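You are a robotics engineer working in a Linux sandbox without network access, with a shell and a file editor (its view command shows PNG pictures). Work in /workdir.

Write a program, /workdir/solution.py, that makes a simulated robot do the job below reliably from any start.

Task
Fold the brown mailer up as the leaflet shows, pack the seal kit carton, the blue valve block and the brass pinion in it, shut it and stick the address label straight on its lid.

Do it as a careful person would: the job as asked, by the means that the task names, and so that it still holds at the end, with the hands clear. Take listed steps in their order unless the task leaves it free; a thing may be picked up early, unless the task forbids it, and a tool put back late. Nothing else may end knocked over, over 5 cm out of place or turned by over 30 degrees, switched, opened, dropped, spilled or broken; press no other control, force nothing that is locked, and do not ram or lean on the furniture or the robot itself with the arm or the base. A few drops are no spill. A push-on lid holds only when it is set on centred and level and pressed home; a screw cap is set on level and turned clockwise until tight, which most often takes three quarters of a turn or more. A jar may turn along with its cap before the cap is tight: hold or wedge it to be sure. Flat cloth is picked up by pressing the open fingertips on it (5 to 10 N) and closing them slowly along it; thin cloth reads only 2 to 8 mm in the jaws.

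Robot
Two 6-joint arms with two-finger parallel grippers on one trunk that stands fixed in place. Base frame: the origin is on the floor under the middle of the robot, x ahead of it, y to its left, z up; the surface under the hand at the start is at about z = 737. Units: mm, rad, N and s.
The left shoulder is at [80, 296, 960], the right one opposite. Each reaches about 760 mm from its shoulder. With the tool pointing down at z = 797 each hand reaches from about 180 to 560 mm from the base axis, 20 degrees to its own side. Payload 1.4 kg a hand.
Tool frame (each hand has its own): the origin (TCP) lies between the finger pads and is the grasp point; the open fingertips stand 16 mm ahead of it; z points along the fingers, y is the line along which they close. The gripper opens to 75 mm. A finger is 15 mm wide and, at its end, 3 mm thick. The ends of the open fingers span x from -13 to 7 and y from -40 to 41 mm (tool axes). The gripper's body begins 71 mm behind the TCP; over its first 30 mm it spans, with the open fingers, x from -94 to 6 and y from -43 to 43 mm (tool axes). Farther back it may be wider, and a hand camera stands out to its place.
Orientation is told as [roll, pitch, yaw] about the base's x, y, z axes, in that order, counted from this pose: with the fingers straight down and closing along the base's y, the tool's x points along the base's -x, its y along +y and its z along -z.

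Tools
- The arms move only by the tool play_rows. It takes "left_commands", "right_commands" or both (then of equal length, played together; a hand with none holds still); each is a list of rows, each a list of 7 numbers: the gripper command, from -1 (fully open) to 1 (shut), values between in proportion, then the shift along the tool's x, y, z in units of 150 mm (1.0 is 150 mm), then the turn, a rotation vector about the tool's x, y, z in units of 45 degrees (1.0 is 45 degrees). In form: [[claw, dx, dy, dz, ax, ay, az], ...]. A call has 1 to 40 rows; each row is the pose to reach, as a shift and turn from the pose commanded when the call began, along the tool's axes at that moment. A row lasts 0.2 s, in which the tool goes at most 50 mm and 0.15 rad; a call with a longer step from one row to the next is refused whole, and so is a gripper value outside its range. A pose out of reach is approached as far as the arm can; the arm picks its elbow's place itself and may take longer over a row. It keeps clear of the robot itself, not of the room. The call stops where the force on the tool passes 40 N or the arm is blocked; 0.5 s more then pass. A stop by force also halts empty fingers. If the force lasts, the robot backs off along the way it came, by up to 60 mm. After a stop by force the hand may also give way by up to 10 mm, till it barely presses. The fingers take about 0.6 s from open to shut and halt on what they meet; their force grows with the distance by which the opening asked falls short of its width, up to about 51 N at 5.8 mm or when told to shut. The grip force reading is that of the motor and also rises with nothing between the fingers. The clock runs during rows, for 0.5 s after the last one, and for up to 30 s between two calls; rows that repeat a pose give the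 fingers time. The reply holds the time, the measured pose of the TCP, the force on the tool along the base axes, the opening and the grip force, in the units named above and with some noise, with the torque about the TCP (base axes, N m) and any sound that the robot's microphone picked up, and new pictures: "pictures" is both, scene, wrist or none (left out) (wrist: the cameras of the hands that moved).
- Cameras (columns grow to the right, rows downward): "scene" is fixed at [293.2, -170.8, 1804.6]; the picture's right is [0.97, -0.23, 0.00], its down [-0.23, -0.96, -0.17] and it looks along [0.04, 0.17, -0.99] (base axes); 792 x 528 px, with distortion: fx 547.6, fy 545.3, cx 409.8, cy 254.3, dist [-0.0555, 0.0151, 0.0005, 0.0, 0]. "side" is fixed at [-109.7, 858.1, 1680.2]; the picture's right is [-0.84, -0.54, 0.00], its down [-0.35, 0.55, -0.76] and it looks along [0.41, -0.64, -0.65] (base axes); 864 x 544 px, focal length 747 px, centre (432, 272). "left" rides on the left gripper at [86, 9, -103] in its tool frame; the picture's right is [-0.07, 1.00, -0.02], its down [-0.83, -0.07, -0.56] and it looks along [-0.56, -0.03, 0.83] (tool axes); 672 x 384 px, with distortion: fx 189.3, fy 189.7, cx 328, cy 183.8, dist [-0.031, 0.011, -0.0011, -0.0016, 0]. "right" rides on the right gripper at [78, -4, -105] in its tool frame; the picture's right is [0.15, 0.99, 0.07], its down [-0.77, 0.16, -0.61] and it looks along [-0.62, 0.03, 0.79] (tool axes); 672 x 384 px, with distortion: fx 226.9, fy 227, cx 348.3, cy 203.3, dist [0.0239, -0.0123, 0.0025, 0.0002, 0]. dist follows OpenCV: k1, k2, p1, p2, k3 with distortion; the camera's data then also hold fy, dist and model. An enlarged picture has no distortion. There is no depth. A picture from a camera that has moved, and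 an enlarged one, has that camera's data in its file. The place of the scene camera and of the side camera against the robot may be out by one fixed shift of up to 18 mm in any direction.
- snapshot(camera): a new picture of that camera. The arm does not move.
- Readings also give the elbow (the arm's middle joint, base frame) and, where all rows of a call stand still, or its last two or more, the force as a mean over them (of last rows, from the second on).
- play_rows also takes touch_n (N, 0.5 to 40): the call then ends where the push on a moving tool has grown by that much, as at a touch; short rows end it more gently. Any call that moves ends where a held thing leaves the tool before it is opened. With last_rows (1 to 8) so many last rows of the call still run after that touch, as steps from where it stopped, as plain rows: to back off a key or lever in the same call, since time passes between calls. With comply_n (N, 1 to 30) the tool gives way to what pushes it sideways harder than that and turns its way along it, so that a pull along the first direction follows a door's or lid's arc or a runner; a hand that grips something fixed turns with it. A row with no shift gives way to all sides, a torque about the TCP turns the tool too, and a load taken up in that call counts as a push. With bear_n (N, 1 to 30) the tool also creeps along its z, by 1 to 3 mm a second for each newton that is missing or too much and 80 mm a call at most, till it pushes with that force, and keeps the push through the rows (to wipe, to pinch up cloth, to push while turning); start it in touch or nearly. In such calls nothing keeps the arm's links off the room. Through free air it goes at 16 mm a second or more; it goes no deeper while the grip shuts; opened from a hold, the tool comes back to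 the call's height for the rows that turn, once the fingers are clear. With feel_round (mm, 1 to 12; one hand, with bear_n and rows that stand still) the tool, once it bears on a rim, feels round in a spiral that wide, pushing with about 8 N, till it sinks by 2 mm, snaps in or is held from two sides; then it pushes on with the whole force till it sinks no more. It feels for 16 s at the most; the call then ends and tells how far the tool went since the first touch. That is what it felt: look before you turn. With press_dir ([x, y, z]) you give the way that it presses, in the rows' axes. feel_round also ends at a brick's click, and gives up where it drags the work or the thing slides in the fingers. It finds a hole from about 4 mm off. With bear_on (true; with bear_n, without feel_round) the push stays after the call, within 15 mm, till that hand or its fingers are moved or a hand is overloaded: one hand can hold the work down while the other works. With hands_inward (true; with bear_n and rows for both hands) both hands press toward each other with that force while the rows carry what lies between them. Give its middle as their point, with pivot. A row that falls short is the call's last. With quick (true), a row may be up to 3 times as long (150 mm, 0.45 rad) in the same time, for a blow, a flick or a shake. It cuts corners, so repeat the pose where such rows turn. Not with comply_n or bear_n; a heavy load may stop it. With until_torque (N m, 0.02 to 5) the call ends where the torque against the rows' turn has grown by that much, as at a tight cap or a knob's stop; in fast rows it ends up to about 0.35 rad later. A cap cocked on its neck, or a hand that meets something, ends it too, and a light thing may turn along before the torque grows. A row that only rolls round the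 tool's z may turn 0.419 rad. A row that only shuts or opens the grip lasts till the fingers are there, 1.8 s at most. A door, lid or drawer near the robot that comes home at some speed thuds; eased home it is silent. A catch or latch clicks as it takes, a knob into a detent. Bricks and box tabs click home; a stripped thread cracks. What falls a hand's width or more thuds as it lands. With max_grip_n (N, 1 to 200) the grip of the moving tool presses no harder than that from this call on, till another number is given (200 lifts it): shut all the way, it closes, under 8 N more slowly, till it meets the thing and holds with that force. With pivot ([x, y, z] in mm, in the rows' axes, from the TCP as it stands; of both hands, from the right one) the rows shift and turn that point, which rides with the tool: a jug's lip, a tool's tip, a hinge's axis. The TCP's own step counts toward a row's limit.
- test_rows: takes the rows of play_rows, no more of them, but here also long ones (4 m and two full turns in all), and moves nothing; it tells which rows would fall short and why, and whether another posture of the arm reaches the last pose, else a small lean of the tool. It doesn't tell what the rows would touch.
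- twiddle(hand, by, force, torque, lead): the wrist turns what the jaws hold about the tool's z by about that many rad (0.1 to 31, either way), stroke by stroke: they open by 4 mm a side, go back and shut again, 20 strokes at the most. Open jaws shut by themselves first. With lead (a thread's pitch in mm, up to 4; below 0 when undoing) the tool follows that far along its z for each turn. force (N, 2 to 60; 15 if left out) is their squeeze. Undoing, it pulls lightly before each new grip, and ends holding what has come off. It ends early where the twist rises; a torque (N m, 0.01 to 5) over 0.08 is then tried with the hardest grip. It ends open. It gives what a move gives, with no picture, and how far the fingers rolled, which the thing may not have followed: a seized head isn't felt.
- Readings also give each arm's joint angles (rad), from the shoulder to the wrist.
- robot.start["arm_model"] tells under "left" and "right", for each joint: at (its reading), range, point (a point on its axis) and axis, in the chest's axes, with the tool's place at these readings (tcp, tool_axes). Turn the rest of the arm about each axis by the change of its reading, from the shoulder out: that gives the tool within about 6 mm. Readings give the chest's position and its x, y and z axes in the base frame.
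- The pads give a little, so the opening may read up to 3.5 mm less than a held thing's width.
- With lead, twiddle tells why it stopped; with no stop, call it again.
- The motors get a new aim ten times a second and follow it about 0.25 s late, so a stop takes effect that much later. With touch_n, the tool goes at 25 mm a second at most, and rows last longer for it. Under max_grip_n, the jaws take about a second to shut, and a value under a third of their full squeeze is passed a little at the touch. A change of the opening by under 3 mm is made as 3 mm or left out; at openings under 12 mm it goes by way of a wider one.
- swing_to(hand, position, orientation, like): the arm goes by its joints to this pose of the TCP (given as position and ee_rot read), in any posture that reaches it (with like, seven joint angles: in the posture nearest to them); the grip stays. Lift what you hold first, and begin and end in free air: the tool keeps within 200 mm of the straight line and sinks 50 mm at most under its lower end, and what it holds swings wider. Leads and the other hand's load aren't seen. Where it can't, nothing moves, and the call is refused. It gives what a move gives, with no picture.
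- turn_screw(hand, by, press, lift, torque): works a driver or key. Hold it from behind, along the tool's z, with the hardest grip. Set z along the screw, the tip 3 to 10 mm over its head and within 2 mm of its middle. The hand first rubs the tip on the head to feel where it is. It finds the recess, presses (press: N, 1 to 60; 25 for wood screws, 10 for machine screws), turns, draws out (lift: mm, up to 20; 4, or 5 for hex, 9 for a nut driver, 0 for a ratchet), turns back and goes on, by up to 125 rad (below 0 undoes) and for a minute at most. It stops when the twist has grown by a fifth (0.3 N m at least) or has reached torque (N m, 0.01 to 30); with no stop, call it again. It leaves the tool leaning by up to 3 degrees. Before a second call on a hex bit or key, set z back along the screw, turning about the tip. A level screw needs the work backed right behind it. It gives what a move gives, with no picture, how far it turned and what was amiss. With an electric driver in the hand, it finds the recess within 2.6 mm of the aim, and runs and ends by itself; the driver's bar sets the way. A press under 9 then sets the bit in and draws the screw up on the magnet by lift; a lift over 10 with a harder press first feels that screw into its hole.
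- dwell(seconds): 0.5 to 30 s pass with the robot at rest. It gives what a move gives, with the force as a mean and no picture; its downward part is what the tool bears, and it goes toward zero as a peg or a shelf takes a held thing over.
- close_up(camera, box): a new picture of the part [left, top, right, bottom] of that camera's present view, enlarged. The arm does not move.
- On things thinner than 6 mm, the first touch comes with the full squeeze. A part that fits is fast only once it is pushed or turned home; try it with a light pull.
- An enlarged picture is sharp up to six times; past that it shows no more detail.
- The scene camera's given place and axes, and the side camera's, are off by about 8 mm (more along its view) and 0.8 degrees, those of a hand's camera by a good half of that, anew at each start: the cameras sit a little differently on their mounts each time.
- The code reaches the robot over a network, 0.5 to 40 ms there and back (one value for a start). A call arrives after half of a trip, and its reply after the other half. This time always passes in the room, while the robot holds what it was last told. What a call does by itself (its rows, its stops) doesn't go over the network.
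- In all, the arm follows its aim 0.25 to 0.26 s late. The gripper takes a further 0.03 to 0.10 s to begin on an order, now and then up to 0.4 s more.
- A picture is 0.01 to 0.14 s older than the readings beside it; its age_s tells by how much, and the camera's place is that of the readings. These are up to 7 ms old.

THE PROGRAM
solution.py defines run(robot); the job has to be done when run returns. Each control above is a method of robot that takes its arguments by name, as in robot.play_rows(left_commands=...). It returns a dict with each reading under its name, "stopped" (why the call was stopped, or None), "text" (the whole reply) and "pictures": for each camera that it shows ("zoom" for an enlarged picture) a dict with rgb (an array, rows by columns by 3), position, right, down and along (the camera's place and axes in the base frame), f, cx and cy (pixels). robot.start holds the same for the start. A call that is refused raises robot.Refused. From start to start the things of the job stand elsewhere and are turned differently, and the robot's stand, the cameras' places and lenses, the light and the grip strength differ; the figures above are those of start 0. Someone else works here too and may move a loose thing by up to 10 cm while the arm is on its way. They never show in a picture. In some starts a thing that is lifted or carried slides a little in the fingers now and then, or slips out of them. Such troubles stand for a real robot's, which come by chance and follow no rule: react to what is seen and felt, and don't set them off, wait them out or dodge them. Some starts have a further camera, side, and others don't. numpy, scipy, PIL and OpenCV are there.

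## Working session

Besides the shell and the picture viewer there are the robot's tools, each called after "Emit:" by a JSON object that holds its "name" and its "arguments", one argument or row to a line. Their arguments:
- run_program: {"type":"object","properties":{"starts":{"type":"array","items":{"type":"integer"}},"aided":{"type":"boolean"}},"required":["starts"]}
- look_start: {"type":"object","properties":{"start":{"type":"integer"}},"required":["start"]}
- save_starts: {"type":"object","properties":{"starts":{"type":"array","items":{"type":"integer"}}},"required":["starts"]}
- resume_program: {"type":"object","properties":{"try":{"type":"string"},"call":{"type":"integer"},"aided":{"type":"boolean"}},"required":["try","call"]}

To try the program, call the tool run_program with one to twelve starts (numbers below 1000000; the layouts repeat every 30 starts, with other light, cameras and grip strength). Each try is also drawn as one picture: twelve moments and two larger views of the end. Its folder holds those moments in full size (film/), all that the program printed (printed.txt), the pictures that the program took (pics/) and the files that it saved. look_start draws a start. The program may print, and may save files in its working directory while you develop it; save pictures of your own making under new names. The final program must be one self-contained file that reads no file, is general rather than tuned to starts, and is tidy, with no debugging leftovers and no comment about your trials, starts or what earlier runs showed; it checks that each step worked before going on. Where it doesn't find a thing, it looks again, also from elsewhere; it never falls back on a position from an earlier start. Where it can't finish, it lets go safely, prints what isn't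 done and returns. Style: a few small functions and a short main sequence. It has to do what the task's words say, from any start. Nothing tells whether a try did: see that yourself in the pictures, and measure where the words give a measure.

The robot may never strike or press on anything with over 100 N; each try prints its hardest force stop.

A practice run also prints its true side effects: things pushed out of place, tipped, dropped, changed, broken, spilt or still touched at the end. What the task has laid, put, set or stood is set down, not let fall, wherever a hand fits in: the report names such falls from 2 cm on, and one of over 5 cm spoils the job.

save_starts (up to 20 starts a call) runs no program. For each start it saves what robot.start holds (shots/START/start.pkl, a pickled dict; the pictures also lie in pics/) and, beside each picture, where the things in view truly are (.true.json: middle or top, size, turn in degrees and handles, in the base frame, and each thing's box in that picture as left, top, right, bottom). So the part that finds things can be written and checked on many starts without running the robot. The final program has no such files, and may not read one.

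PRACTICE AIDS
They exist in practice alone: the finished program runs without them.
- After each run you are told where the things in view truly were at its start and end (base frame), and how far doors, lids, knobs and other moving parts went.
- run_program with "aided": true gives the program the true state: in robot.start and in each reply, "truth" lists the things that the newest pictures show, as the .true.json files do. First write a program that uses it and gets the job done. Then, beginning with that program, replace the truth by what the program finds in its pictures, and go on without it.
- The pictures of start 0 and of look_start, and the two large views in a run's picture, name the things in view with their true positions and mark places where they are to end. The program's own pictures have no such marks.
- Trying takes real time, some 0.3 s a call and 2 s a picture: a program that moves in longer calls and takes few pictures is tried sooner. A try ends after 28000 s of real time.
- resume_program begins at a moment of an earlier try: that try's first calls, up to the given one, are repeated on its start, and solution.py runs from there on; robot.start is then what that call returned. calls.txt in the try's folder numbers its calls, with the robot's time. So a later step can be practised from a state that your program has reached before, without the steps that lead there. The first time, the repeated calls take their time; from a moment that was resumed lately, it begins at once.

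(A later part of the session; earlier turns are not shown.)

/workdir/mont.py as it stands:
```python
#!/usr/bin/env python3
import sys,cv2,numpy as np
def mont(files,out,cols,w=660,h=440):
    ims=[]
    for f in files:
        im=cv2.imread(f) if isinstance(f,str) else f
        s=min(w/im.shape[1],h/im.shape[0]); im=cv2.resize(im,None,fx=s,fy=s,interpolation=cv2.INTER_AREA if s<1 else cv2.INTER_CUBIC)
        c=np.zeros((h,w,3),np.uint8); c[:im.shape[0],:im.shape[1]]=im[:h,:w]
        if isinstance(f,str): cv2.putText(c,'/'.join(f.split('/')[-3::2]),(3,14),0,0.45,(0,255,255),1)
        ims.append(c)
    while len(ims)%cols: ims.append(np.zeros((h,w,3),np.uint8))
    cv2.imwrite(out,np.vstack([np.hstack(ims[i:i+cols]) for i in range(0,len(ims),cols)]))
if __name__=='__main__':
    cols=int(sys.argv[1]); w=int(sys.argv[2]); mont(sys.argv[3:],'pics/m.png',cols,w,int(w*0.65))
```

```bash
cd /workdir && grep '^plan' runs/075_start{67,68,81,15}/log.txt; ./lg 075_start67 rollR carton 200 | head -24; ./lg 075_start81 rollR carton 200 | head -24
```

```text
runs/075_start67/log.txt:plan (350,0,-25) 10b 8d (340,20,0) 8 7 8 8 8c (380,0,0) 15 11 13 13 (430,-20,-5) 8 12 19
runs/075_start68/log.txt:plan (390,180,10) 15a 15a 15 15 (360,200,-20) -5 (380,220,-15) 9 (360,200,-20) -5b (430,0,0) 21 7 7 7 9 7 26
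runs/075_start81/log.txt:plan (320,80,-20) -1b (330,100,-25) -3d (300,140,5) -6 (300,120,0) -5 (290,120,-10) 6 6 (290,120,-5) 2c (410,140,15) 8 (450,40,5) 11 11 11 8 13 25
runs/075_start15/log.txt:plan (360,100,-15) 6b 6d (340,60,0) 10 9 10 10 6c (430,20,0) 11 12 12 12 9 (440,20,15) 6 32
#### 075_start67
== rollR call 324
 loc k26 0.78 [422. 17. -1.] err [0.2 0. -0.3] F=88 B=89 L=1 RFE=85 RBE=86
[wall] 564 l=(27,104,24 e 1,1,-2 w9 F1.1,-0.3,-1.8 N2) LLW=16
[shift] 566 l=(33,106,25 e -11,-2,-6 w9 F-1.3,-0.8,0.2 N6) box=399,5,736,1,1
 loc k27 0.79 [386. 3. -1.] err [0.6 0.5 -0.7] F=89 B=89 L=1 RFE=85 RBE=86
[wall] 576 l=(24,104,20 e 4,1,2 w9 F1.2,0.0,-10.1 N11) box=395,5,735,-1,0 RBE=84
[tip] 577 l=(24,107,21 e 4,0,2 w9 F1.4,-0.3,-10.5 N10) box=394,6,744,-1,5
[edge] 582 l=(24,104,21 e 4,3,1 w9 F1.8,-4.8,-11.1 N10) r=(-1,-226,11 e 1,-9,-4 w51 F0.3,5.3,-4.0 N6) ROW=-5 RWT=-2
[lift] 584 r=(-1,-202,81 e 1,-3,2 w50 F-0.3,3.7,0.7 N4) RIW=12 ROW=12 RWT=13
[tip] 585 l=(24,105,20 e 4,0,2 w9 F1.1,0.5,-10.3 N11) r=(-1,-194,82 e 1,-10,0 w50 F-0.3,2.0,0.8 N2) box=395,6,736,-1,1 RIW=10 ROW=25 RWT=11
[level] 590 r=(6,-58,74 e 4,-1,4 w0 F-0.6,-0.7,-0.4 N4) box=395,6,734,-1,0 RBE=89 RFE=90 ROW=84 RWT=92
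[in] 596 r=(24,-97,23 e 1,0,-1 w28 F1.1,0.0,-3.5 N4) RIW=71 ROW=89
[sq] 597 r=(24,-103,25 e 4,-2,7 w8 F-1.6,-1.0,4.3 N5) RIW=111 RWT=69
[22] 600 r=(23,-104,16 e 5,-1,4 w12 F5.7,-0.3,-19.2 N20) RIW=107
NOTE 2 3 stopped in row 2 (right hand): the force on the tool passed its limit at 40 N (the readings are from after the stop); the commanded pose is now the me
RETRY Failed('stopped in row 2 (right hand): the force on the tool passed its limit at 40 N (the readings are from after the stop); the carry_out:1570 second_side:1157 finish_side:1142 press_tabs:1127
[exc] 601 l=(27,106,22 e 0,0,0 w9 F0.0,0.0,0.0 N1) r=(27,-104,20 e 0,0,0 w9 F0.0,0.0,0.0 N1) box=397,7,735,0,0 RIW=111

 loc k28 0.00 [386. 3. -1.] err [298.5 496.5 79.3] F=88 B=89 L=1 RFE=85 RBE=85
 loc k29 0.00 [434. -123. -36.] err [346.9 370.5 44.3] F=88 B=89 L=1 RFE=85 RBE=85
 loc k30 0.03 [664. -13. 20.] err [576.9 481.5 99.6] F=88 B=88 L=-1 RFE=85 RBE=85
RETRY Failed('the mailer is not to be seen as it should be') carry_out:1565 locate:618
[exc] 613 l=(-392,532,223 e 0,0,2 w22 F0.3,0.1,1.4 N2) r=(-380,-547,221 e 1,-0,4 w23 F0.6,0.0,2.9 N4) box=96,-493,925,-80,50 RIW=95 RWT=72
#### 075_start81
== rollR call 320
 loc k27 0.88 [346. 117. -5.] err [1.4 0.1 -0.5] F=87 B=90 L=-0 RFE=85 RBE=87
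[wall] 562 l=(28,106,23 e -0,-1,-1 w9 F1.1,0,-1.8 N2)
[shift] 565 l=(28,105,23 e 1,-0,-2 w9 F2.1,-0.1,-4.0 N3) box=415,142,736,14,0
 loc k28 0.89 [408. 140. 14.] err [0.6 -0.5 0.1] F=87 B=90 L=-0 RFE=85 RBE=88
[wall] 574 l=(26,106,21 e 2,-1,1 w9 F0.3,-0.1,-10.7 N14) LWT=89
[tip] 575 l=(26,108,22 e 2,-0,1 w9 F0.6,-0.8,-11.0 N10) box=415,142,746,14,5
[edge] 581 l=(26,105,22 e 2,2,0 w9 F0.5,-4.9,-11.1 N9) r=(0,-226,10 e -0,-9,-3 w51 F0.0,5.5,-3.1 N7) ROW=-6
[lift] 583 r=(-1,-207,79 e 1,2,4 w51 F-0.3,4.5,0.1 N5) RIW=13 ROW=8 RWT=14
[tip] 584 l=(25,106,21 e 3,-1,1 w9 F0.4,0.2,-10.9 N8) r=(-1,-197,81 e 1,-8,1 w50 F-0.3,3.5,0.2 N7) box=414,143,736,14,0 ROW=22
[level] 589 r=(6,-56,72 e 4,-3,6 w0 F-0.5,-0.5,-0.3 N6) RFE=89 RIW=11 ROW=85 RWT=93
[in] 594 r=(26,-95,29 e -1,-2,-7 w28 F2.1,1.0,-5.3 N5) RBE=90 RIW=59 ROW=90 RWT=100
[sq] 596 r=(27,-100,33 e 1,-5,-1 w15 F1.0,-1.1,-0.3 N1) RIW=97 RWT=75
[tip] 600 l=(27,109,22 e 1,-2,1 w9 F0.5,-1.1,-11.0 N12) r=(-38,-230,158 e -2,-0,2 w30 F-0.8,-0.3,1.6 N2) box=415,144,745,14,5 RIW=51 RWT=54
[edge] 606 l=(27,106,22 e 1,1,0 w9 F0.5,-5.1,-11.0 N11) r=(-6,-200,14 e 6,-35,-7 w50 F0.3,1.4,-2.1 N9) RBE=86 ROW=50
[lift] 607 r=(-4,-177,79 e 4,-25,2 w50 F-0.1,-0.8,1.2 N2)
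[tip] 608 l=(27,106,22 e 1,-1,0 w9 F0.1,0.1,-10.5 N10) box=415,143,737,14,0
[level] 613 r=(-2,-65,59 e 12,6,19 w0 F-0.5,-0.4,1.4 N4) ROW=47
[in] 618 r=(15,-99,14 e 10,2,8 w28 F1.4,0.2,-2.0 N2) ROW=16
[sq] 620 r=(17,-107,16 e 11,2,16 w2 F-0.3,-0.6,3.8 N5) RBE=89 RIW=48 RWT=50
[tip] 624 l=(27,109,22 e 1,-1,0 w9 F0.6,-1.0,-11.1 N10) r=(-39,-230,159 e -1,-0,1 w30 F-0.6,0.1,0.9 N2) box=415,144,746,14,5 BW=91 FW=90
[edge] 630 l=(27,106,22 e 1,2,0 w9 F0.5,-5.0,-10.7 N11) r=(-2,-203,11 e 2,-32,-4 w50 F-0.1,1.4,-1.5 N4) RFE=83
[lift] 631 r=(-2,-179,79 e 2,-23,2 w50 F0.0,-0.4,0.9 N2) RBE=86 RFE=85 ROW=27
```

```bash
cd /workdir && ./lg 075_start68 front earL 170 | head -50; ./lg 075_start68 rollL rollR 190 | head -24
```

```text
#### 075_start68
== front call 149
 loc k8 0.90 [384. 188. 10.] err [0. -0. -0.]
[hold] 227 l=(-25,56,4 e -0,-1,-1 w60 F1.2,-0.6,-20.7 N18) r=(-503,-652,218 e 0,-0,0 w75 F0.1,-0.1,0.5 N2)
[edge] 234 l=(-24,55,5 e -1,0,-2 w60 F1.0,-4.6,-20.2 N19) r=(-98,-128,2 e 3,-4,-2 w71 F0.2,5.8,-3.2 N9)
[lift] 235 r=(-99,-118,35 e 4,5,8 w71 F0.4,6.3,-0.3 N7) RFE=33
[rel] 237 r=(-101,-165,48 e 1,0,2 w70 F-0.2,0.1,1.2 N6) RFE=11
[pinch] 241 l=(-25,56,4 e -0,-1,-1 w60 F1.0,-0.4,-20.2 N20) r=(-109,-136,24 e -1,1,-0 w0 F0,1.0,0 N2) RFE=9
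RETRY Failed('the fingers are 0 mm apart on the front ear') carry_out:1570 raise_front:1012 pinches:682
[exc] 241 

 loc k9 0.96 [383. 188. 10.] err [0.2 0.1 -0.2]
[hold] 258 l=(-26,58,4 e 1,-3,-1 w60 F1.1,-0.9,-21.4 N17) r=(-498,-651,219 e -2,-2,-0 w14 F-0.3,0,0.5 N5)
[edge] 265 l=(-26,56,5 e 1,-1,-2 w60 F1.1,-4.9,-20.8 N20) r=(-95,-128,1 e -0,-4,-1 w71 F-0.1,5.7,-2.9 N15)
[lift] 266 r=(-93,-92,42 e -2,-21,-0 w70 F0.1,3.0,-0.8 N4) RFE=66
[rel] 268 l=(-26,57,4 e 1,-2,-1 w60 F1.2,-0.8,-21.1 N20) r=(-100,-164,49 e -0,-1,1 w70 F0.0,0.3,0.3 N6) RFE=32
[pinch] 273 r=(-111,-138,23 e 0,3,1 w2 F0.2,2.1,-0.3 N1) RFE=37
[up] 276 r=(-91,-135,48 e -1,2,-2 w2 F-0.4,1.6,-0.3 N5) FW=30 RFE=44
[flat] 283 r=(-111,-158,2 e -1,2,1 w0 F-0.5,-0.2,-3.6 N3) FW=3 RFE=0
 loc k10 0.85 [383. 188. 10.] err [0.2 0.2 0.8] F=10
 stray 0
== bend call 184
 loc k11 0.87 [383. 188. 10.] err [0.3 0.3 0.8] F=7
[hold] 294 l=(25,-1,0 e -0,-4,3 w0 F0.3,-0.4,-18.3 N15)
[edge] 300 l=(21,-3,1 e 4,-2,2 w0 F-3.8,-0.1,-18.3 N19) r=(-105,-43,-0 e -5,1,-2 w51 F5.5,-0.2,-2.8 N16)
[lift] 302 l=(23,-3,1 e 2,-2,2 w0 F-2.9,-0.1,-18.3 N17) r=(-82,-43,44 e 9,1,14 w50 F5.1,-1.3,-0.6 N18) FW=48
[80] 303 l=(25,-2,2 e -0,-3,1 w0 F-2.2,-0.6,-13.7 N12) r=(-59,-45,57 e -7,-5,-1 w21 F2.8,-1.2,2.4 N5) box=377,191,741,11,0 FW=79
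[95] 305 r=(-42,-46,60 e -10,-4,-3 w21 F3.9,-1.2,0.7 N6) FW=94
[110] 306 r=(-36,-46,59 e -3,-4,-5 w21 F5.2,-1.0,-2.5 N10) FW=100
[125] 308 r=(-27,-45,58 e 1,-5,-10 w21 F5.0,0.1,-6.1 N10) FW=110 ROW=-3 RWT=2
[140] 309 l=(26,-2,4 e -1,-3,-1 w0 F-1.8,-1.0,-14.6 N13) r=(-22,-44,52 e 6,-6,-14 w21 F4.8,0.5,-8.4 N8) box=377,191,743,11,1 FW=117
NOTE 2 3 stopped in row 2 (left hand): the force on the tool passed its limit at 40 N (the readings are from after the stop); the commanded pose is now the mea
RETRY Failed('stopped in row 2 (left hand): the force on the tool passed its limit at 40 N (the readings are from after the stop); the c carry_out:1570 bend_front:1031
[exc] 310 l=(28,-4,5 e 0,0,0 w0 F0.0,0.0,0.0 N0) r=(-28,-45,45 e 0,0,0 w20 F0.0,0.0,0.0 N2) box=410,201,741,14,0 FW=75 ROW=0

 loc k12 0.74 [430. 200. 16.] err [0.8 0.4 0.7] F=10
[drag] 332 l=(-22,129,2 e -6,-2,1 w0 F-2.9,-0.9,-8.0 N8) r=(-54,-157,1 e -7,6,2 w0 F-4.3,-0.2,-7.1 N11) box=387,188,741,12,0 FW=61
[drag] 334 l=(-27,128,2 e -7,-4,1 w0 F-2.9,-1.2,-8.2 N10) r=(-62,-157,-0 e -7,18,3 w0 F-4.3,1.7,-8.4 N11) box=382,186,741,11,0
 loc k13 0.75 [392. 183. 12.] err [0.8 0.3 0.8] F=10
[hold] 351 l=(27,0,1 e -2,-5,2 w0 F0.3,-0.9,-18.9 N19) r=(-527,-627,218 e -2,-3,1 w14 F-0.2,-0.4,1.6 N6)
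[edge] 358 l=(22,-2,0 e 3,-3,3 w0 F-3.8,0,-18.2 N15) r=(-97,-43,-4 e -13,1,-0 w50 F4.7,0.1,-1.9 N16) FW=93
[lift] 360 l=(24,-2,0 e 1,-3,3 w0 F-3.0,0.1,-18.0 N18) r=(-79,-46,33 e 8,4,19 w50 F5.1,-0.6,0.5 N11) box=385,186,741,13,0 FW=100
[80] 361 l=(27,-3,2 e -2,-2,1 w0 F-2.5,0,-13.2 N10) r=(-62,-51,52 e -4,1,4 w20 F3.4,-0.1,2.3 N5) FW=98
[95] 363 r=(-51,-51,54 e -1,1,3 w19 F5.2,-0.5,0.6 N8) FW=109 ROW=-3
[110] 364 l=(27,-3,3 e -2,-2,-0 w0 F-3.6,-0.8,-14.3 N8) r=(-42,-50,52 e 3,0,2 w19 F5.8,-0.3,-2.0 N15) box=386,186,743,13,1 FW=118 RFE=10
[125] 366 l=(27,-2,2 e -2,-3,1 w0 F-2.9,-0.6,-13.6 N14) r=(-8,-53,52 e -18,3,-5 w20 F1.9,-0.2,-2.7 N13) box=386,186,741,13,0 FW=128 RFE=1 ROW=0
[140] 367 r=(-6,-53,45 e -10,3,-7 w20 F1.5,0.5,-4.9 N6) FW=135
[152] 368 l=(29,-2,1 e -4,-3,2 w0 F-1.2,-0.3,-13.2 N13) r=(-4,-52,42 e -5,2,-13 w20 F2.0,1.9,-7.6 N14) FW=138 LFE=-5 RFE=-5
[156] 369 r=(-0,-53,38 e -8,3,-13 w20 F3.1,1.5,-11.9 N16) FW=142 LFE=-14 RFE=-15
[158] 370 l=(27,-2,1 e -2,-3,2 w0 F-3.1,-0.5,-13.4 N14) r=(3,-54,34 e -10,4,-10 w20 F3.8,0.7,-15.5 N15) FW=147 LFE=-26 RFE=-28
#### 075_start68
== rollL call 323
 loc k25 0.92 [376. 224. -15.] err [0.4 -0.1 -0. ] F=84 LFE=86 LBE=80 RFE=85 RBE=87
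[wall] 532 r=(-71,-61,49 e -1,1,-3 w3 F-0.2,0.5,-1.1 N1) box=365,228,741,-16,0
[shift] 534 r=(-70,-57,50 e -5,-6,-8 w3 F-0.5,-0.2,-1.6 N8) box=353,209,744,-20,2
 loc k26 0.91 [360. 202. -19.] err [0.5 0.1 -0.1] F=84 LFE=87 LBE=79 RFE=85 RBE=87
[pinch] 545 l=(106,106,40 e -2,-0,-1 w2 F-0.2,0.4,-6.1 N10) r=(-42,-229,160 e -0,-2,0 w30 F-0.1,-0.4,0.7 N2) box=350,206,741,-20,0 LBE=88
[46] 547 l=(65,105,55 e 0,1,1 w2 F0.7,0.2,-5.7 N7) BW=45
NOTE 2 11 right hand : row 2 (row 2: joint 4 at its end (1 is at the shoulder); short by 2.0 mm and 0.087 rad)
[pinch] 553 r=(72,-107,61 e -7,1,-6 w2 F-4.4,-1.5,-6.1 N8)
[ahead] 555 l=(59,105,54 e 6,2,1 w2 F5.8,1.0,-11.5 N11) r=(60,-109,63 e 6,2,-8 w2 F-2.9,-0.6,-7.9 N10) box=370,196,741,-18,0 BW=43
[91] 562 l=(-40,227,161 e -0,3,-1 w30 F-0.2,0.1,-0.2 N4) r=(35,-107,50 e -7,1,-11 w2 F-2.6,-0.6,-9.0 N9) box=373,197,741,-20,0 BW=90
[tip] 562 r=(34,-112,49 e -6,2,-10 w2 F-2.5,0.1,-9.8 N9) box=373,196,751,-20,5 ROW=5
[edge] 567 l=(2,225,11 e -2,10,-3 w51 F-0.9,-5.0,-3.8 N13) r=(32,-110,48 e -4,-0,-9 w2 F-2.6,4.2,-9.6 N10) LOW=-6 LWT=-2
[lift] 569 l=(-4,201,78 e 4,2,4 w50 F0.3,-4.1,0.5 N7) r=(33,-112,47 e -5,2,-8 w2 F-2.9,3.1,-9.7 N10) box=371,194,750,-18,5 LBE=78 LIW=15 LOW=5 LWT=19
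[tip] 570 l=(-5,189,79 e 5,14,3 w50 F0.1,-2.4,1.0 N12) r=(34,-109,49 e -7,2,-10 w2 F-2.5,-0.3,-9.2 N12) box=371,194,742,-18,1 LOW=12 LWT=29 RBE=90 ROW=1
[level] 575 l=(-0,55,70 e 10,3,8 w0 F-0.2,0,0.3 N3)
[in] 580 l=(14,94,15 e 11,3,7 w28 F1.2,0.2,-2.5 N2) LBE=86 LOW=0 LWT=24
[sq] 582 l=(12,103,18 e 16,2,14 w2 F0.1,-1.1,5.0 N3) box=369,194,742,-17,0 LBE=88 LIW=1
[tip] 587 l=(-41,230,161 e 1,0,-1 w30 F0.2,-0.2,-0.5 N2) r=(36,-112,48 e -8,2,-9 w2 F-3.0,0.2,-9.5 N9) box=368,193,751,-16,5 BW=92 RBE=92 ROW=5
[edge] 592 l=(0,213,12 e -0,22,-3 w50 F-1.1,-3.6,-3.3 N7) r=(32,-109,47 e -4,-1,-8 w2 F-3.0,4.1,-9.3 N12) box=367,193,749,-15,4 LBE=78 LOW=-8 LWT=19
[lift] 594 l=(-8,178,77 e 8,23,4 w50 F0.4,-0.2,1.6 N6) box=365,194,751,-15,5 LFE=87 LIW=9 LOW=1 LWT=45
[tip] 595 r=(35,-106,49 e -7,-1,-10 w2 F-3.0,-1.0,-8.7 N11) box=365,195,743,-15,1 LOW=7 RBE=94 ROW=1
[level] 600 l=(-0,55,71 e 10,3,7 w0 F0.2,-0.3,-0.6 N3) box=368,196,741,-16,0 RBE=92
```

```bash
cd /workdir && cat src/model.py src/vision.py
```

```text
# ---------------------------------------------------------------- the mailer

def blank():
    """The panels of the flat blank: name -> (parent, the way it lies from its crease, crease, outline).
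    x runs from the middle of the floor toward the lid, y to the left."""
    def across(*half):
        return np.array(half + tuple((x, -y) for x, y in half[::-1]))

    def along(*half):
        return np.array(half + tuple((-x, y) for x, y in half[::-1]))

    panels = {"floor": (None, X, 0, across((-66.5, 108.3), (66.5, 108.3))),
              "front": ("floor", -X, 66.5, across((-138.4, 105), (-66.5, 105))),
              "back": ("floor", X, 66.5, across((66.5, 105), (139.4, 105))),
              "lid": ("back", X, 139.4, across((139.4, 97), (268.5, 97))),
              "tuck": ("lid", X, 268.5, across((268.5, 92.3), (315.6, 92.3), (329.7, 85.8), (335.6, 72.5)))}
    ear = np.array([(69.5, 105), (69.5, 166.6), (120.8, 166.6), (134.3, 141.5), (136.7, 105)])
    wing = np.array([(141.5, 97), (146.6, 114.9), (157, 130.4), (175.8, 147), (196.7, 160.3), (239.6, 160.3), (262, 97)])
    for side, s in ("left", 1), ("right", -1):
        panels[side + " front ear"] = "front", s * Y, 105, ear * (-1, s)
        panels[side + " back ear"] = "back", s * Y, 105, ear * (1, s)
        panels[side + " wing"] = "lid", s * Y, 97, wing * (1, s)
        panels[side + " outer"] = "floor", s * Y, 108.3, along((67.4, 108.3), (67.4, 181.3)) * (1, s)
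        panels[side + " top"] = side + " outer", s * Y, 181.3, along((63.6, 181.3), (63.4, 188)) * (1, s)
        panels[side + " inner"] = side + " top", s * Y, 188, along((63.4, 188), (60.5, 258.4)) * (1, s)
    return panels


PANELS = blank()


class Mailer:
    """Where the mailer lies (x, y, the table's height, heading) and how far each crease is folded."""
    thickness = 2

    def __init__(self, *pose):
        self.pose = vec(*pose)
        self.fold = {name: np.zeros(1) for name in PANELS}

    @property
    def R(self):
        return spin(self.pose[3] * Z)

    def __call__(self, *p):
        """From the mailer's axes to the robot's."""
        return self.pose[:3] + np.squeeze(p) @ self.R.T

    def local(self, p):
        return (p - self.pose[:3]) @ self.R

    def placed(self, sign, p, R, gap=None, force=0 * X, *rest):
        """Takes a waypoint from the mailer's axes, with y counted toward the hand's own side, to the robot's."""
        mirror = vec(1, sign, 1)
        axes = self.R * mirror
        return (None if p is None else self(p * mirror), None if R is None else axes @ R * mirror, gap, axes @ force, *rest)

    def folded(self, degrees, *names):
        for name in names:
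            self.fold[name][:] = degrees

    def frames(self):
        """For each panel the axes and the origin that carry it from the flat blank to its place."""
        frames = {None: (self.R, self(0, 0, 1.5))}
        for name, (parent, out, crease, _) in PANELS.items():
            R, origin = frames[parent]
            turned = R @ spin(vec(out[1], -out[0], 0) * self.fold[name])
            frames[name] = turned, origin + (R - turned) @ out * crease
        return frames

    def faces(self):
        """Each panel's corners and normal."""
        frames = self.frames()
        return [(frames[name][1] + panel[3] @ frames[name][0].T[:2], frames[name][0][:, 2]) for name, panel in PANELS.items()]

    def pattern(self):
        faces = [(self.local(corners), CARD) for corners, _ in self.faces()]
        return np.median([corners[:, 2].max() for corners, _ in faces]), 8, faces

    @staticmethod
    def edges(brown, light):
        """How much each point along some outward lines of pixels looks like the card's edge."""
        card = brown[:, :-12] > np.nanpercentile(np.append(brown[:, 0], 0.4), 65) - 0.15
        return (brown[:, 4:-8] - brown[:, 8:-4]) * card * (light[:, 12:] > 0.45 * light[:, :-12])


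class Label:
    """Where the label lies: its middle, and the heading of its long side."""
    thickness = 0

    def __init__(self, *pose):
        self.pose = vec(*pose)
        self.camera_side = None  # of the hand that is to take it: 1 for left, -1 for right

    def faces(self):
        return [(self.pose[:3] + oblong(-48, 48, -32, 32, 0) @ spin(self.pose[3] * Z).T, Z)]

    @staticmethod
    def edges(brown, light):
        return np.log(light[:, 4:-8] / light[:, 8:-4])


def oblong(x0, x1, y0, y1, z):
    return vec((x0, y0, z), (x1, y0, z), (x1, y1, z), (x0, y1, z))


def covered(faces, eye, points):
    """Which rays from the eye through these points meet one of the faces."""
    hit = np.zeros(len(points), bool)
    for corners, normal in faces:
        depth = (corners[0] - eye) @ normal / ((points - eye) @ normal + 1e-9)
        inward = np.cross(normal, np.roll(corners, -1, 0) - corners)
        sides = (eye + (points - eye) * depth[:, None]) @ inward.T - (corners * inward).sum(1)
        hit |= (depth > 0) & ((sides >= 0).all(1) | (sides <= 0).all(1))
    return hit


def rim(box):
    """Points along the mailer's outline as seen from above, and the directions out of it."""
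    weights, _, _, out = silhouette(box.faces(), box(1e4 * Z), 0)
    return (weights @ np.vstack([corners for corners, _ in box.faces()]))[::4], out[::4]


def silhouette(faces, eye, thickness):
    """Points of the faces' edges that stand against the background, as weights of the corners;
    also the shift from the middle of the card to its skin, and the directions along and out of the edges."""
    corners = np.vstack([c for c, _ in faces])
    rows, first, pick = [], 0, np.eye(len(corners))
    for face, normal in faces:
        for i in range(len(face)):
            a, b = first + i, first + (i + 1) % len(face)
            edge = corners[b] - corners[a]
            out = unit(np.cross(edge, corners[a] - eye))
            out *= np.sign(out @ (corners[a] - face.mean(0)))
            rest = normal * np.sign(normal @ out) * thickness / 2, unit(edge), out
            for k in np.linspace(0, 1, int(np.linalg.norm(edge) / 4) + 2)[1:-1]:
                rows.append((pick[a] * (1 - k) + pick[b] * k, *rest))
        first += len(face)
    weights, skin, along, out = map(np.array, zip(*rows))
    points = weights @ corners
    free = ~covered(faces, eye, points + out) & ~covered(faces, eye, points + 4 * out)
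    return weights[free], skin[free], along[free], out[free]


# ---------------------------------------------------------------- seeing

ARM_SPREAD = vec(1, 1, 1, 3, 3, 3, 10, 5, 3, 0.8, 0.8, 4, 4, 4, 0.3, 0.3, 0.3)
SCENE_SPREAD = vec(25, 25, 15, 0.6, 0.6, 0.6)


class View:
    """A picture. Its camera's place is put right by `error`, which may get better known later."""

    def __init__(self, picture, error, hand=None):
        self.data, self.error, self.hand, self.reading = picture, error, hand, hand and hand.reading
        self.rgb = cv2.GaussianBlur(picture["rgb"].astype("f"), (0, 0), 0.8)
        self.light = self.rgb.mean(2)
        self.brown = (self.rgb[..., 0] - self.rgb[..., 2]) / (self.light + 20)

    def camera(self):
        eye, axes = self.data["position"], np.column_stack([self.data[k] for k in ("right", "down", "along")])
        if not self.hand:
            return eye + self.error[:3], spin(self.error[3:]) @ axes
        (p0, R0), (p, R) = self.reading, self.hand.true(*self.reading)
        return p + R @ ((eye - p0) @ R0 + self.error[11:14]), R @ spin(self.error[14:]) @ R0.T @ axes

    def pixels(self, points):
        (eye, axes), lens = self.camera(), self.data
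        d = (points - eye) @ axes
        x, y = np.moveaxis(d[..., :2] / np.maximum(d[..., 2:], 1), -1, 0).clip(-9, 9)
        r, (k1, k2, p1, p2, k3) = np.minimum(x * x + y * y, 6), lens.get("dist", np.zeros(5))
        bulge = 1 + r * (k1 + r * (k2 + r * k3))
        return np.stack([lens["cx"] + lens["f"] * (x * bulge + 2 * p1 * x * y + p2 * (r + 2 * x * x)),
                         lens["cy"] + lens.get("fy", lens["f"]) * (y * bulge + p1 * (r + 2 * y * y) + 2 * p2 * x * y)], -1)


def sample(image, pixels):
    return cv2.remap(image, pixels.astype("f"), None, cv2.INTER_LINEAR, borderValue=(np.nan,) * 3)


def match_edges(view, thing, reach):
    """Pairs the thing's silhouette with the edges that the picture shows within `reach` pixels of it.
    Returns a function of the thing's corners that tells by how many pixels each pair misses."""
    faces = thing.faces()
    weights, skin, along, out = silhouette(faces, view.camera()[0], thing.thickness)
    points = weights @ np.vstack([c for c, _ in faces]) + skin
    here, ahead, outside = view.pixels(np.array([points, points + along, points + out]))
    normal = unit((ahead - here)[:, ::-1] * (1, -1) + 1e-9)
    normal *= np.sign((normal * (outside - here)).sum(1))[:, None]
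    offsets = np.arange(-reach - 3, reach + 3.1, 0.5)
    lines = here[:, None] + offsets[:, None] * normal[:, None]
    step = np.nan_to_num(thing.edges(sample(view.brown, lines), sample(view.light, lines)))
    found = step.max(1) > 0.07
    goal = (here * normal).sum(1) + offsets[6:-6][step.argmax(1)]
    return lambda corners: ((view.pixels(weights @ corners + skin) * normal).sum(1) - goal)[found]


def match_fingertips(views):
    """The same for a hand's open fingertips: they are what stays dark in all of its pictures."""
    view, light = views[0], np.max([v.light for v in views], axis=0)

    def tips(back=0):
        p, R = view.hand.true(*view.reading)
        return view.pixels(p + np.array([(6, 39, -back), (6, -39, -back)]) @ R.T)

    seen = []
    for tip, root in zip(tips(), tips(20)):
        near = tip + np.moveaxis(np.mgrid[-22:22:0.25, -22:22:0.25], 0, -1)
        patch = sample(light, near)
        dark = near[patch < np.percentile(patch, (3, 50)).mean()]
        ahead = dark @ unit(tip - root)
        seen.append(dark[ahead > ahead.max() - 2].mean(0))
    return lambda corners: np.tile((tips() - seen).ravel(), 100)


def align(views, thing, unknowns, reach=24, also=()):
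    """Tunes the unknowns, given as (array, spread), until the thing's silhouette fits the pictures.
    Returns how many points of it lie on an edge in the end."""
    spread = np.concatenate([np.broadcast_to(s, len(a)) for a, s in unknowns])
    start = np.concatenate([a for a, _ in unknowns])

    def misses(change):
        values = iter(start + change * spread)
        for array, _ in unknowns:
            array[:] = [next(values) for _ in array]
        corners = np.vstack([c for c, _ in thing.faces()])
        return np.concatenate([match(corners) for match in matches])

    change, nudges = np.zeros(len(start)), np.eye(len(start))
    for width in np.geomspace(reach, 3, 7).round():
        matches = [match_edges(view, thing, width) for view in views] + list(also)
        miss = misses(change)
        slope = np.column_stack([misses(change + 0.01 * nudge) - miss for nudge in nudges]) / 0.01
        step = 0 * change
        for _ in range(6):
            weighted = slope.T / (1 + ((miss + slope @ step) * 4 / width) ** 2) / (10 * width)
            step = -np.linalg.solve(weighted @ slope + nudges, weighted @ miss + change)
        change += step
        miss = misses(change)
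    return (abs(miss) < 1.5).sum()


def rough_shift(views, box):
    """By how much the mailer has to be shifted to have the most card inside its outline and the least outside."""
    (points, out), shifts = rim(box), ground(0 * X, 160, 160, 5).reshape(-1, 1, 3)
    card = [[sample(view.brown, view.pixels(points + shifts + k * out)) for k in (-24, -8, 8, 24)] for view in views]
    return shifts[np.nansum(np.einsum("vksp,k->svp", card, (1, 1, -1, -1)), axis=(1, 2)).argmax(), 0]


def solid(outline, height, sides, top):
    return [(oblong(*outline, height * k), colour) for k, colour in ((0, sides), (0.5, sides), (1, top))]


# How the things look on a table that is GREY: height, mm for each pixel, and coloured faces.
GREY, CARD = vec(150, 150, 150), vec(190, 155, 110)
CIRCLE = np.array([toward(X, Y, a) for a in range(0, 360, 20)])
PATTERNS = {
    "label": (75, 4, solid((-24, 94, -60, 60), 75, (40, 40, 40), (70, 70, 70)) + [(oblong(-48, 48, -32, 32, 75), (185, 185, 182))]),
    "carton": (16, 2.5, solid((-35, 35, -23, 23), 16, (105, 103, 98), (190, 190, 185)) + [(oblong(-35, 35, 6, 23, 16), (85, 150, 105))]),
    "block": (16, 2.5, solid((-33, 33, -16, 16), 16, (20, 55, 125), (30, 85, 170))),
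    "pinion": (16, 2.5, [(17 * CIRCLE, (85, 72, 50)), (17 * CIRCLE + 16 * Z, (130, 110, 75))])}


def ground(middle, length, width, step):
    """A level grid of points around `middle`."""
    return middle + np.moveaxis(np.mgrid[-length / 2:length / 2:step, -width / 2:width / 2:step, :1][..., 0], 0, -1)


def table_colour(view, grid):
    pixels = view.pixels(grid)
    brown = sample(view.brown, pixels)
    return np.nanmedian(sample(view.rgb, pixels)[brown < np.nanpercentile(brown, 30) + 0.15], axis=0)


def contrast(rgb, table):
    """How colours differ from the table's: lighter, warmer, greener, and in all. Great differences level off at 1."""
    shades = np.nan_to_num(np.log((rgb + 15) / (table + 15)), nan=-1) @ vec((0.3, 0.3, 0.3), (1, 0, -1), (-1, 2, -1)).T
    size = np.linalg.norm(shades, axis=-1, keepdims=True)
    return (np.dstack([shades, size]) / np.hypot(size, 0.3)).astype("f")


def spot(view, pattern, middle, length, width, turns=range(0, 360, 12), under=GREY):
    """Seeks a thing on a part of the table. Returns how well it matches (1 at best), its place and its heading."""
    height, coarse, faces = pattern
    for step in coarse, coarse / 2.5:
        eye = view.camera()[0] - middle
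        r = int((max(np.linalg.norm(corners[:, :2], axis=1).max() for corners, _ in faces) + 6 * coarse) / step)
        grid, found = ground(middle + height * Z, length + 2 * r * step, width + 2 * r * step, step), []
        seen = contrast(sample(view.rgb, view.pixels(grid)), table_colour(view, grid[::2, ::2]))
        for angle in turns:
            drawn = np.tile(under, (2 * r + 1, 2 * r + 1, 1))
            for corners, colour in faces:
                rays = corners @ spin(angle * Z).T - eye
                outline = (eye + rays * (height - eye[2]) / rays[:, 2:])[:, 1::-1] / step + r
                cv2.fillPoly(drawn, [np.int32(outline * 16)], tuple(colour), shift=4)
            ideal = contrast(drawn, under)
            near = ndimage.distance_transform_edt(ideal[..., 3] == 0) * step < 5.5 * coarse
            match = (2 * cv2.matchTemplate(seen, ideal, cv2.TM_CCORR)
                     - cv2.matchTemplate((seen ** 2).sum(2), near.astype("f"), cv2.TM_CCORR)) / (ideal ** 2).sum()
            found.append((match.max(), grid[r:-r, r:-r].reshape(-1, 3)[match.argmax()] - height * Z, angle))
        score, middle, heading = max(found, key=lambda f: f[0])
        length, width, turns = 6 * coarse, 6 * coarse, heading + np.arange(-8, 9)
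    return score, middle, (heading + 180) % 360 - 180
```

```bash
cd /workdir && ls runs/075_start15/ runs/075_start15/pics | tr '\n' ' ' | cut -c1-3000; grep -n 'label [01]' runs/07[345]*/log.txt | sed 's/runs.//; s/.log.txt//; s/  */ /g' | awk '{print}' | grep 'n0' | sed 's/label 1.00 n0//' | cut -c1-70 | paste - - | head -50; cat off.py
```

```text
runs/075_start15/: calls.txt ck_bearL.pkl ck_bearR.pkl ck_bend.pkl ck_block.pkl ck_carton.pkl ck_earL.pkl ck_earR.pkl ck_end.pkl ck_front.pkl ck_label.pkl ck_layout.pkl ck_pinion.pkl ck_rollL.pkl ck_rollR.pkl ck_rub.pkl ck_setup.pkl ck_shut.pkl ck_survey.pkl film film.png k01.pkl k02.pkl k03.pkl k04.pkl k05.pkl k06.pkl k07.pkl k08.pkl k09.pkl k10.pkl k11.pkl k12.pkl k13.pkl k14.pkl k15.pkl k16.pkl k17.pkl k18.pkl k19.pkl k20.pkl k21.pkl k22.pkl k23.pkl k24.pkl k25.pkl k26.pkl k27.pkl k28.pkl k29.pkl k30.pkl k31.pkl k32.pkl k33.pkl k34.pkl k35.pkl k36.pkl k37.pkl k38.pkl k39.pkl k40.pkl k41.pkl k42.pkl k43.pkl k44.pkl k45.pkl k46.pkl k47.pkl k48.pkl k49.pkl log.txt pics printed.txt s01.jpg s02.jpg s03.jpg s04.jpg s05.jpg s06.jpg s07.jpg s08.jpg s09.jpg s10.jpg s11.jpg solution.py  runs/075_start15/pics: 000_left.json 000_left.png 000_right.json 000_right.png 000_scene.json 000_scene.png 000_side.json 000_side.png 003_scene.json 003_scene.png 006_left.json 006_left.png 008_left.json 008_left.png 011_left.json 011_left.png 013_left.json 013_left.png 015_left.json 015_left.png 017_left.json 017_left.png 022_right.json 022_right.png 024_right.json 024_right.png 026_right.json 026_right.png 029_right.json 029_right.png 031_right.json 031_right.png 033_right.json 033_right.png 035_zoom.json 035_zoom.png 036_scene.json 036_scene.png 037_zoom.json 037_zoom.png 038_scene.json 038_scene.png 039_scene.json 039_scene.png 040_scene.json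 040_scene.png 041_scene.json 041_scene.png 042_scene.json 042_scene.png 043_scene.json 043_scene.png 044_scene.json 044_scene.png 049_left.json 049_left.png 060_scene.json 060_scene.png 061_zoom.json 061_zoom.png 080_zoom.json 080_zoom.png 085_left.json 085_left.png 089_left.json 089_left.png 094_left.json 094_left.png 098_left.json 098_left.png 103_left.json 103_left.png 107_left.json 107_left.png 111_left.json 111_left.png 118_right.json 118_right.png 122_right.json 122_right.png 127_right.json 127_right.png 131_right.json 131_right.png 136_right.json 136_right.png 140_right.json 140_right.png 144_right.json 144_right.png 148_zoom.json 148_zoom.png 149_zoom.json 149_zoom.png 168_zoom.json 168_zoom.png 169_zoom.json 169_zoom.png 177_zoom.json 177_zoom.png 185_zoom.json 185_zoom.png 207_zoom.json 207_zoom.png 208_zoom.json 208_zoom.png 215_zoom.json 215_zoom.png 231_zoom.json 231_zoom.png 232_zoom.json 232_zoom.png 247_zoom.json 247_zoom.png 248_zoom.json 248_zoom.png 265_zoom.json 265_zoom.png 266_zoom.json 266_zoom.png 283_zoom.json 283_zoom.png 284_zoom.json 284_zoom.png 291_zoom.json 291_zoom.png 321_zoom.json 321_zoom.png 322_zoom.json 322_zoom.png 329_zoom.json 329_zoom.png 347_zoom.json 347_zoom.png 348_zoom.json 348_zoom.png 352_left.json 352_left.png 357_zoom.json 357_zoom.png 365_zoom.json 365_zoom.png 366_zoom.json 366_zoom.png 370_left.json 370_left.png 375_zoom.json 375_zoom.png 383_zoom.json 383_zoom.png 384_zoom.json 384_zoom.png 388_left.json 388_left.png 393_zoom.json 393_zoom.png 400_zoom.json 400_zoom.png 401
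073_start62:5:  [ 372. -451.] 29 err [-3.4 0.3] -1	073_start63:5:  [ 451. -435.] -1 err [-1.3 2.3] -0
073_start63:243:  [ 453. -436.] -1 err [-1.3 2.5] -0	073_start63:277:  [ 452. -410.] 4 err [ 6.1 -384.6] -5
073_start63:311:  [ 452. -410.] 4 err [ 7.1 -385.5] -5	073_start64:5:  [ 534. -453.] -50 err [1.9 3.3] 1
073_start64:234:  [ 534. -451.] -50 err [-0.2 4.6] 0	073_start64:268:  [ 609. -568.] 114 err [ 197.4 -567. ] 105
073_start64:275:  [ 609. -568.] 114 err [ 197.4 -567. ] 105	073_start65:5:  [ 472. -388.] 12 err [-1.6 2.6] -1
073_start65:244:  [ 475. -388.] 12 err [-3.4 2.1] -1	073_start65:278:  [ 475. -358.] 6 err [ 43. -376.8] -11
073_start65:312:  [ 475. -358.] 7 err [ 42.9 -376.5] -11	073_start66:5:  [ 246. -406.] -18 err [2.2 2.4] 1
073_start66:229:  [ 248. -405.] -18 err [-1.7 3.6] 0	073_start66:236:  [ 248. -405.] -18 err [-1.8 3.6] 0
073_start66:243:  [ 248. -405.] -18 err [-1.7 3.6] 0	073_start67:5:  [ 354. -476.] -23 err [1. 1.] 1
073_start67:234:  [ 355. -477.] -24 err [1.9 0.9] 1	073_start67:253:  [ 350. -476.] -16 err [362. 82.1] -15
073_start68:5:  [640. -54.] -17 err [-2.1 1.2] -1	073_start69:5:  [ 673. -189.] 45 err [-1.6 2.5] 0
073_start70:5:  [ 612. -384.] 17 err [-0.1 1.6] 0	073_start76:5:  [ 344. -358.] 27 err [3.6 2.2] 0
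073_start81:5:  [ 349. -211.] 6 err [-1.5 1.9] 0	073_start84:5:  [ 331. -265.] -5 err [3. 2.3] 1
073_start84:275:  [ 334. -266.] -5 err [3.5 1.6] 1	074_start61:5:  [ 392. -443.] 3 err [0.6 3. ] -0
074_start62:5:  [ 373. -451.] 28 err [-3.4 0.2] -1	074_start66:5:  [ 246. -406.] -18 err [2.2 2.4] 1
074_start66:229:  [ 247. -405.] -18 err [1.8 3.2] 0	074_start66:238:  [ 247. -405.] -18 err [1.7 3.2] 1
074_start66:247:  [ 247. -405.] -18 err [1.8 3.2] 1	074_start67:5:  [ 354. -477.] -23 err [1. 1.] 1
074_start68:5:  [641. -54.] -17 err [-2.1 1.2] -1	074_start69:5:  [ 671. -190.] 45 err [-1.6 2.5] 0
074_start69:225:  [ 670. -189.] 45 err [-2.4 1.2] 0	074_start69:232:  [ 670. -189.] 45 err [-2.4 1.2] 0
074_start69:239:  [ 670. -189.] 45 err [-2.4 1.2] 0	074_start70:5:  [ 612. -383.] 17 err [-0.1 1.7] 0
074_start70:229:  [ 614. -383.] 17 err [-1.8 1.7] -0	074_start70:250:  [ 630. -379.] 17 err [-1.3 1.3] -0
074_start70:259:  [ 630. -379.] 17 err [-1.3 1.3] -0	074_start71:5:  [ 555. -420.] 4 err [0.9 2.3] 0
074_start71:226:  [ 556. -420.] 4 err [-0.5 2.4] -0	074_start72:5:  [ 466. -328.] 5 err [-0.9 0.8] -0
074_start72:220:  [ 467. -327.] 5 err [-0.7 0.7] -0	074_start73:5:  [ 690. -187.] 39 err [-4.3 0.7] -1
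074_start73:218:  [ 689. -186.] 39 err [-3.4 1.4] -1	074_start73:225:  [ 689. -186.] 39 err [-3.4 1.4] -1
074_start73:232:  [ 689. -186.] 39 err [-3.4 1.4] -1	074_start76:5:  [ 345. -358.] 27 err [3.5 2.2] 0
074_start81:5:  [ 349. -211.] 6 err [-1.5 1.8] 0	075_start14:5:  [ 500. -346.] 39 err [1.9 4.8] 1
075_start14:243:  [ 501. -346.] 39 err [1.2 3.8] 1	075_start15:5:  [ 347. -417.] 39 err [-0.9 -0. ] 20
075_start15:249:  [ 350. -417.] 40 err [ 2. -1.3] 21	075_start17:5:  [ 428. -429.] -11 err [-2.4 1.8] -0
075_start17:230:  [ 429. -429.] -11 err [-3. 2.1] -0	075_start61:5:  [ 391. -444.] 3 err [0.7 3. ] -0
075_start61:247:  [ 394. -445.] 3 err [0.6 4.4] -0	075_start62:5:  [ 372. -451.] 28 err [-3.4 0.3] -1
075_start62:247:  [ 373. -450.] 28 err [-1.1 0.7] -1	075_start66:5:  [ 247. -406.] -18 err [2.2 2.4] 1
075_start66:240:  [ 249. -404.] -18 err [-2.5 4.5] -0	075_start66:250:  [ 249. -404.] -18 err [-2.5 4.5] -0
075_start66:265:  [ 249. -404.] -18 err [-2.5 4.5] -0	075_start67:5:  [ 354. -477.] -23 err [1.1 1.1] 1
075_start68:5:  [641. -54.] -17 err [-2.1 1.2] -1	075_start69:5:  [ 671. -190.] 45 err [-1.7 2.6] 0
075_start69:230:  [ 673. -188.] 45 err [-1.6 3. ] 0	075_start70:5:  [ 610. -384.] 17 err [-0.1 1.6] 0
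075_start70:235:  [ 613. -384.] 17 err [-4. 0.] -0	075_start76:5:  [ 344. -358.] 27 err [3.4 2.1] 0
075_start76:247:  [ 344. -358.] 27 err [5.1 2.3] 0	075_start81:5:  [ 349. -212.] 6 err [-1.6 1.7] -0
"""offline helpers"""
import pickle,glob,json,sys,os
for n in 'kin motion model vision bench find fold pack shut label'.split():
    if os.path.exists(f'/workdir/src/{n}.py'): exec(compile(open(f'/workdir/src/{n}.py').read(),n,'exec'))
np.set_printoptions(precision=1,suppress=True,linewidth=200)
log=print
def truth(n):
    T={}
    for f in glob.glob(f'/workdir/shots/{n%30}/pics/*.true.json'):
        for t in json.load(open(f))['things']: T[t['name']]=t
    return T
def scenes():
    for d in sorted(glob.glob('/workdir/runs/063*/d.pkl')):
        n=int(d.split('start')[1].split('/')[0]); yield f'p{n}',pickle.load(open(d,'rb'))['pic'],truth(n)
    for n in sorted(map(int,os.listdir("/workdir/shots"))): yield f's{n}',pickle.load(open(f'/workdir/shots/{n}/start.pkl','rb'))['pictures']['scene'],truth(n)
def sheet(ims,cols,out='/workdir/pics/m.png'):
    ims=[np.nan_to_num(i).clip(0,255).astype(np.uint8) for i in ims]
    while len(ims)%cols: ims.append(0*ims[0])
    cv2.imwrite(out,np.vstack([np.hstack(ims[i:i+cols]) for i in range(0,len(ims),cols)])[:,:,::-1])
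def kept(f):
    d=pickle.load(open(f,'rb')); vs=[]
    for data,side,reading in d['views']:
        h=None
        if side:
            h=object.__new__(Hand); h.side=side; h.sign=1 if side=='left' else -1; h.error=d['err'][side]; h.reading=reading
        vs.append(View(data,h.error if h else d['se'],h))
    b=object.__new__(Mailer); b.__dict__.update(d['box'][1]); d['box']=b; d['views']=vs
    return d
def gauged(d,name):
    t=d['truth'][name]; T,E=Mailer(*d['gauge'][0]),Mailer(*d['gauge'][1]); return E(T.local(np.array(t['centre']))),t['yaw']+E.pose[3]-T.pose[3]
def ck(run,stage):
    import zlib
    d=pickle.loads(zlib.decompress(open(f'/workdir/runs/{run}/ck_{stage}.pkl','rb').read())); H=[]
    for s in d['hands']: h=object.__new__(Hand); h.__dict__.update(s); H.append(h)
    return H,d['rest']
```

```bash
cd /workdir && ls runs/075_start15/pics | grep -E '^(48|49|50)' | tr '\n' ' '; ls runs/075_start14/pics | grep -E 'right.png' | tail -n 2; ./mont.py 2 560 runs/075_start15/pics/037_zoom.png $(ls runs/075_start14/pics/0[34]*_zoom.png | sed -n 2p) $(ls runs/075_start15/pics/*right.png | tail -n 1) $(ls runs/075_start14/pics/*right.png | tail -n 1)
```

```text
488_zoom.json 488_zoom.png 505_zoom.json 505_zoom.png 498_right.png
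499_right.png
```

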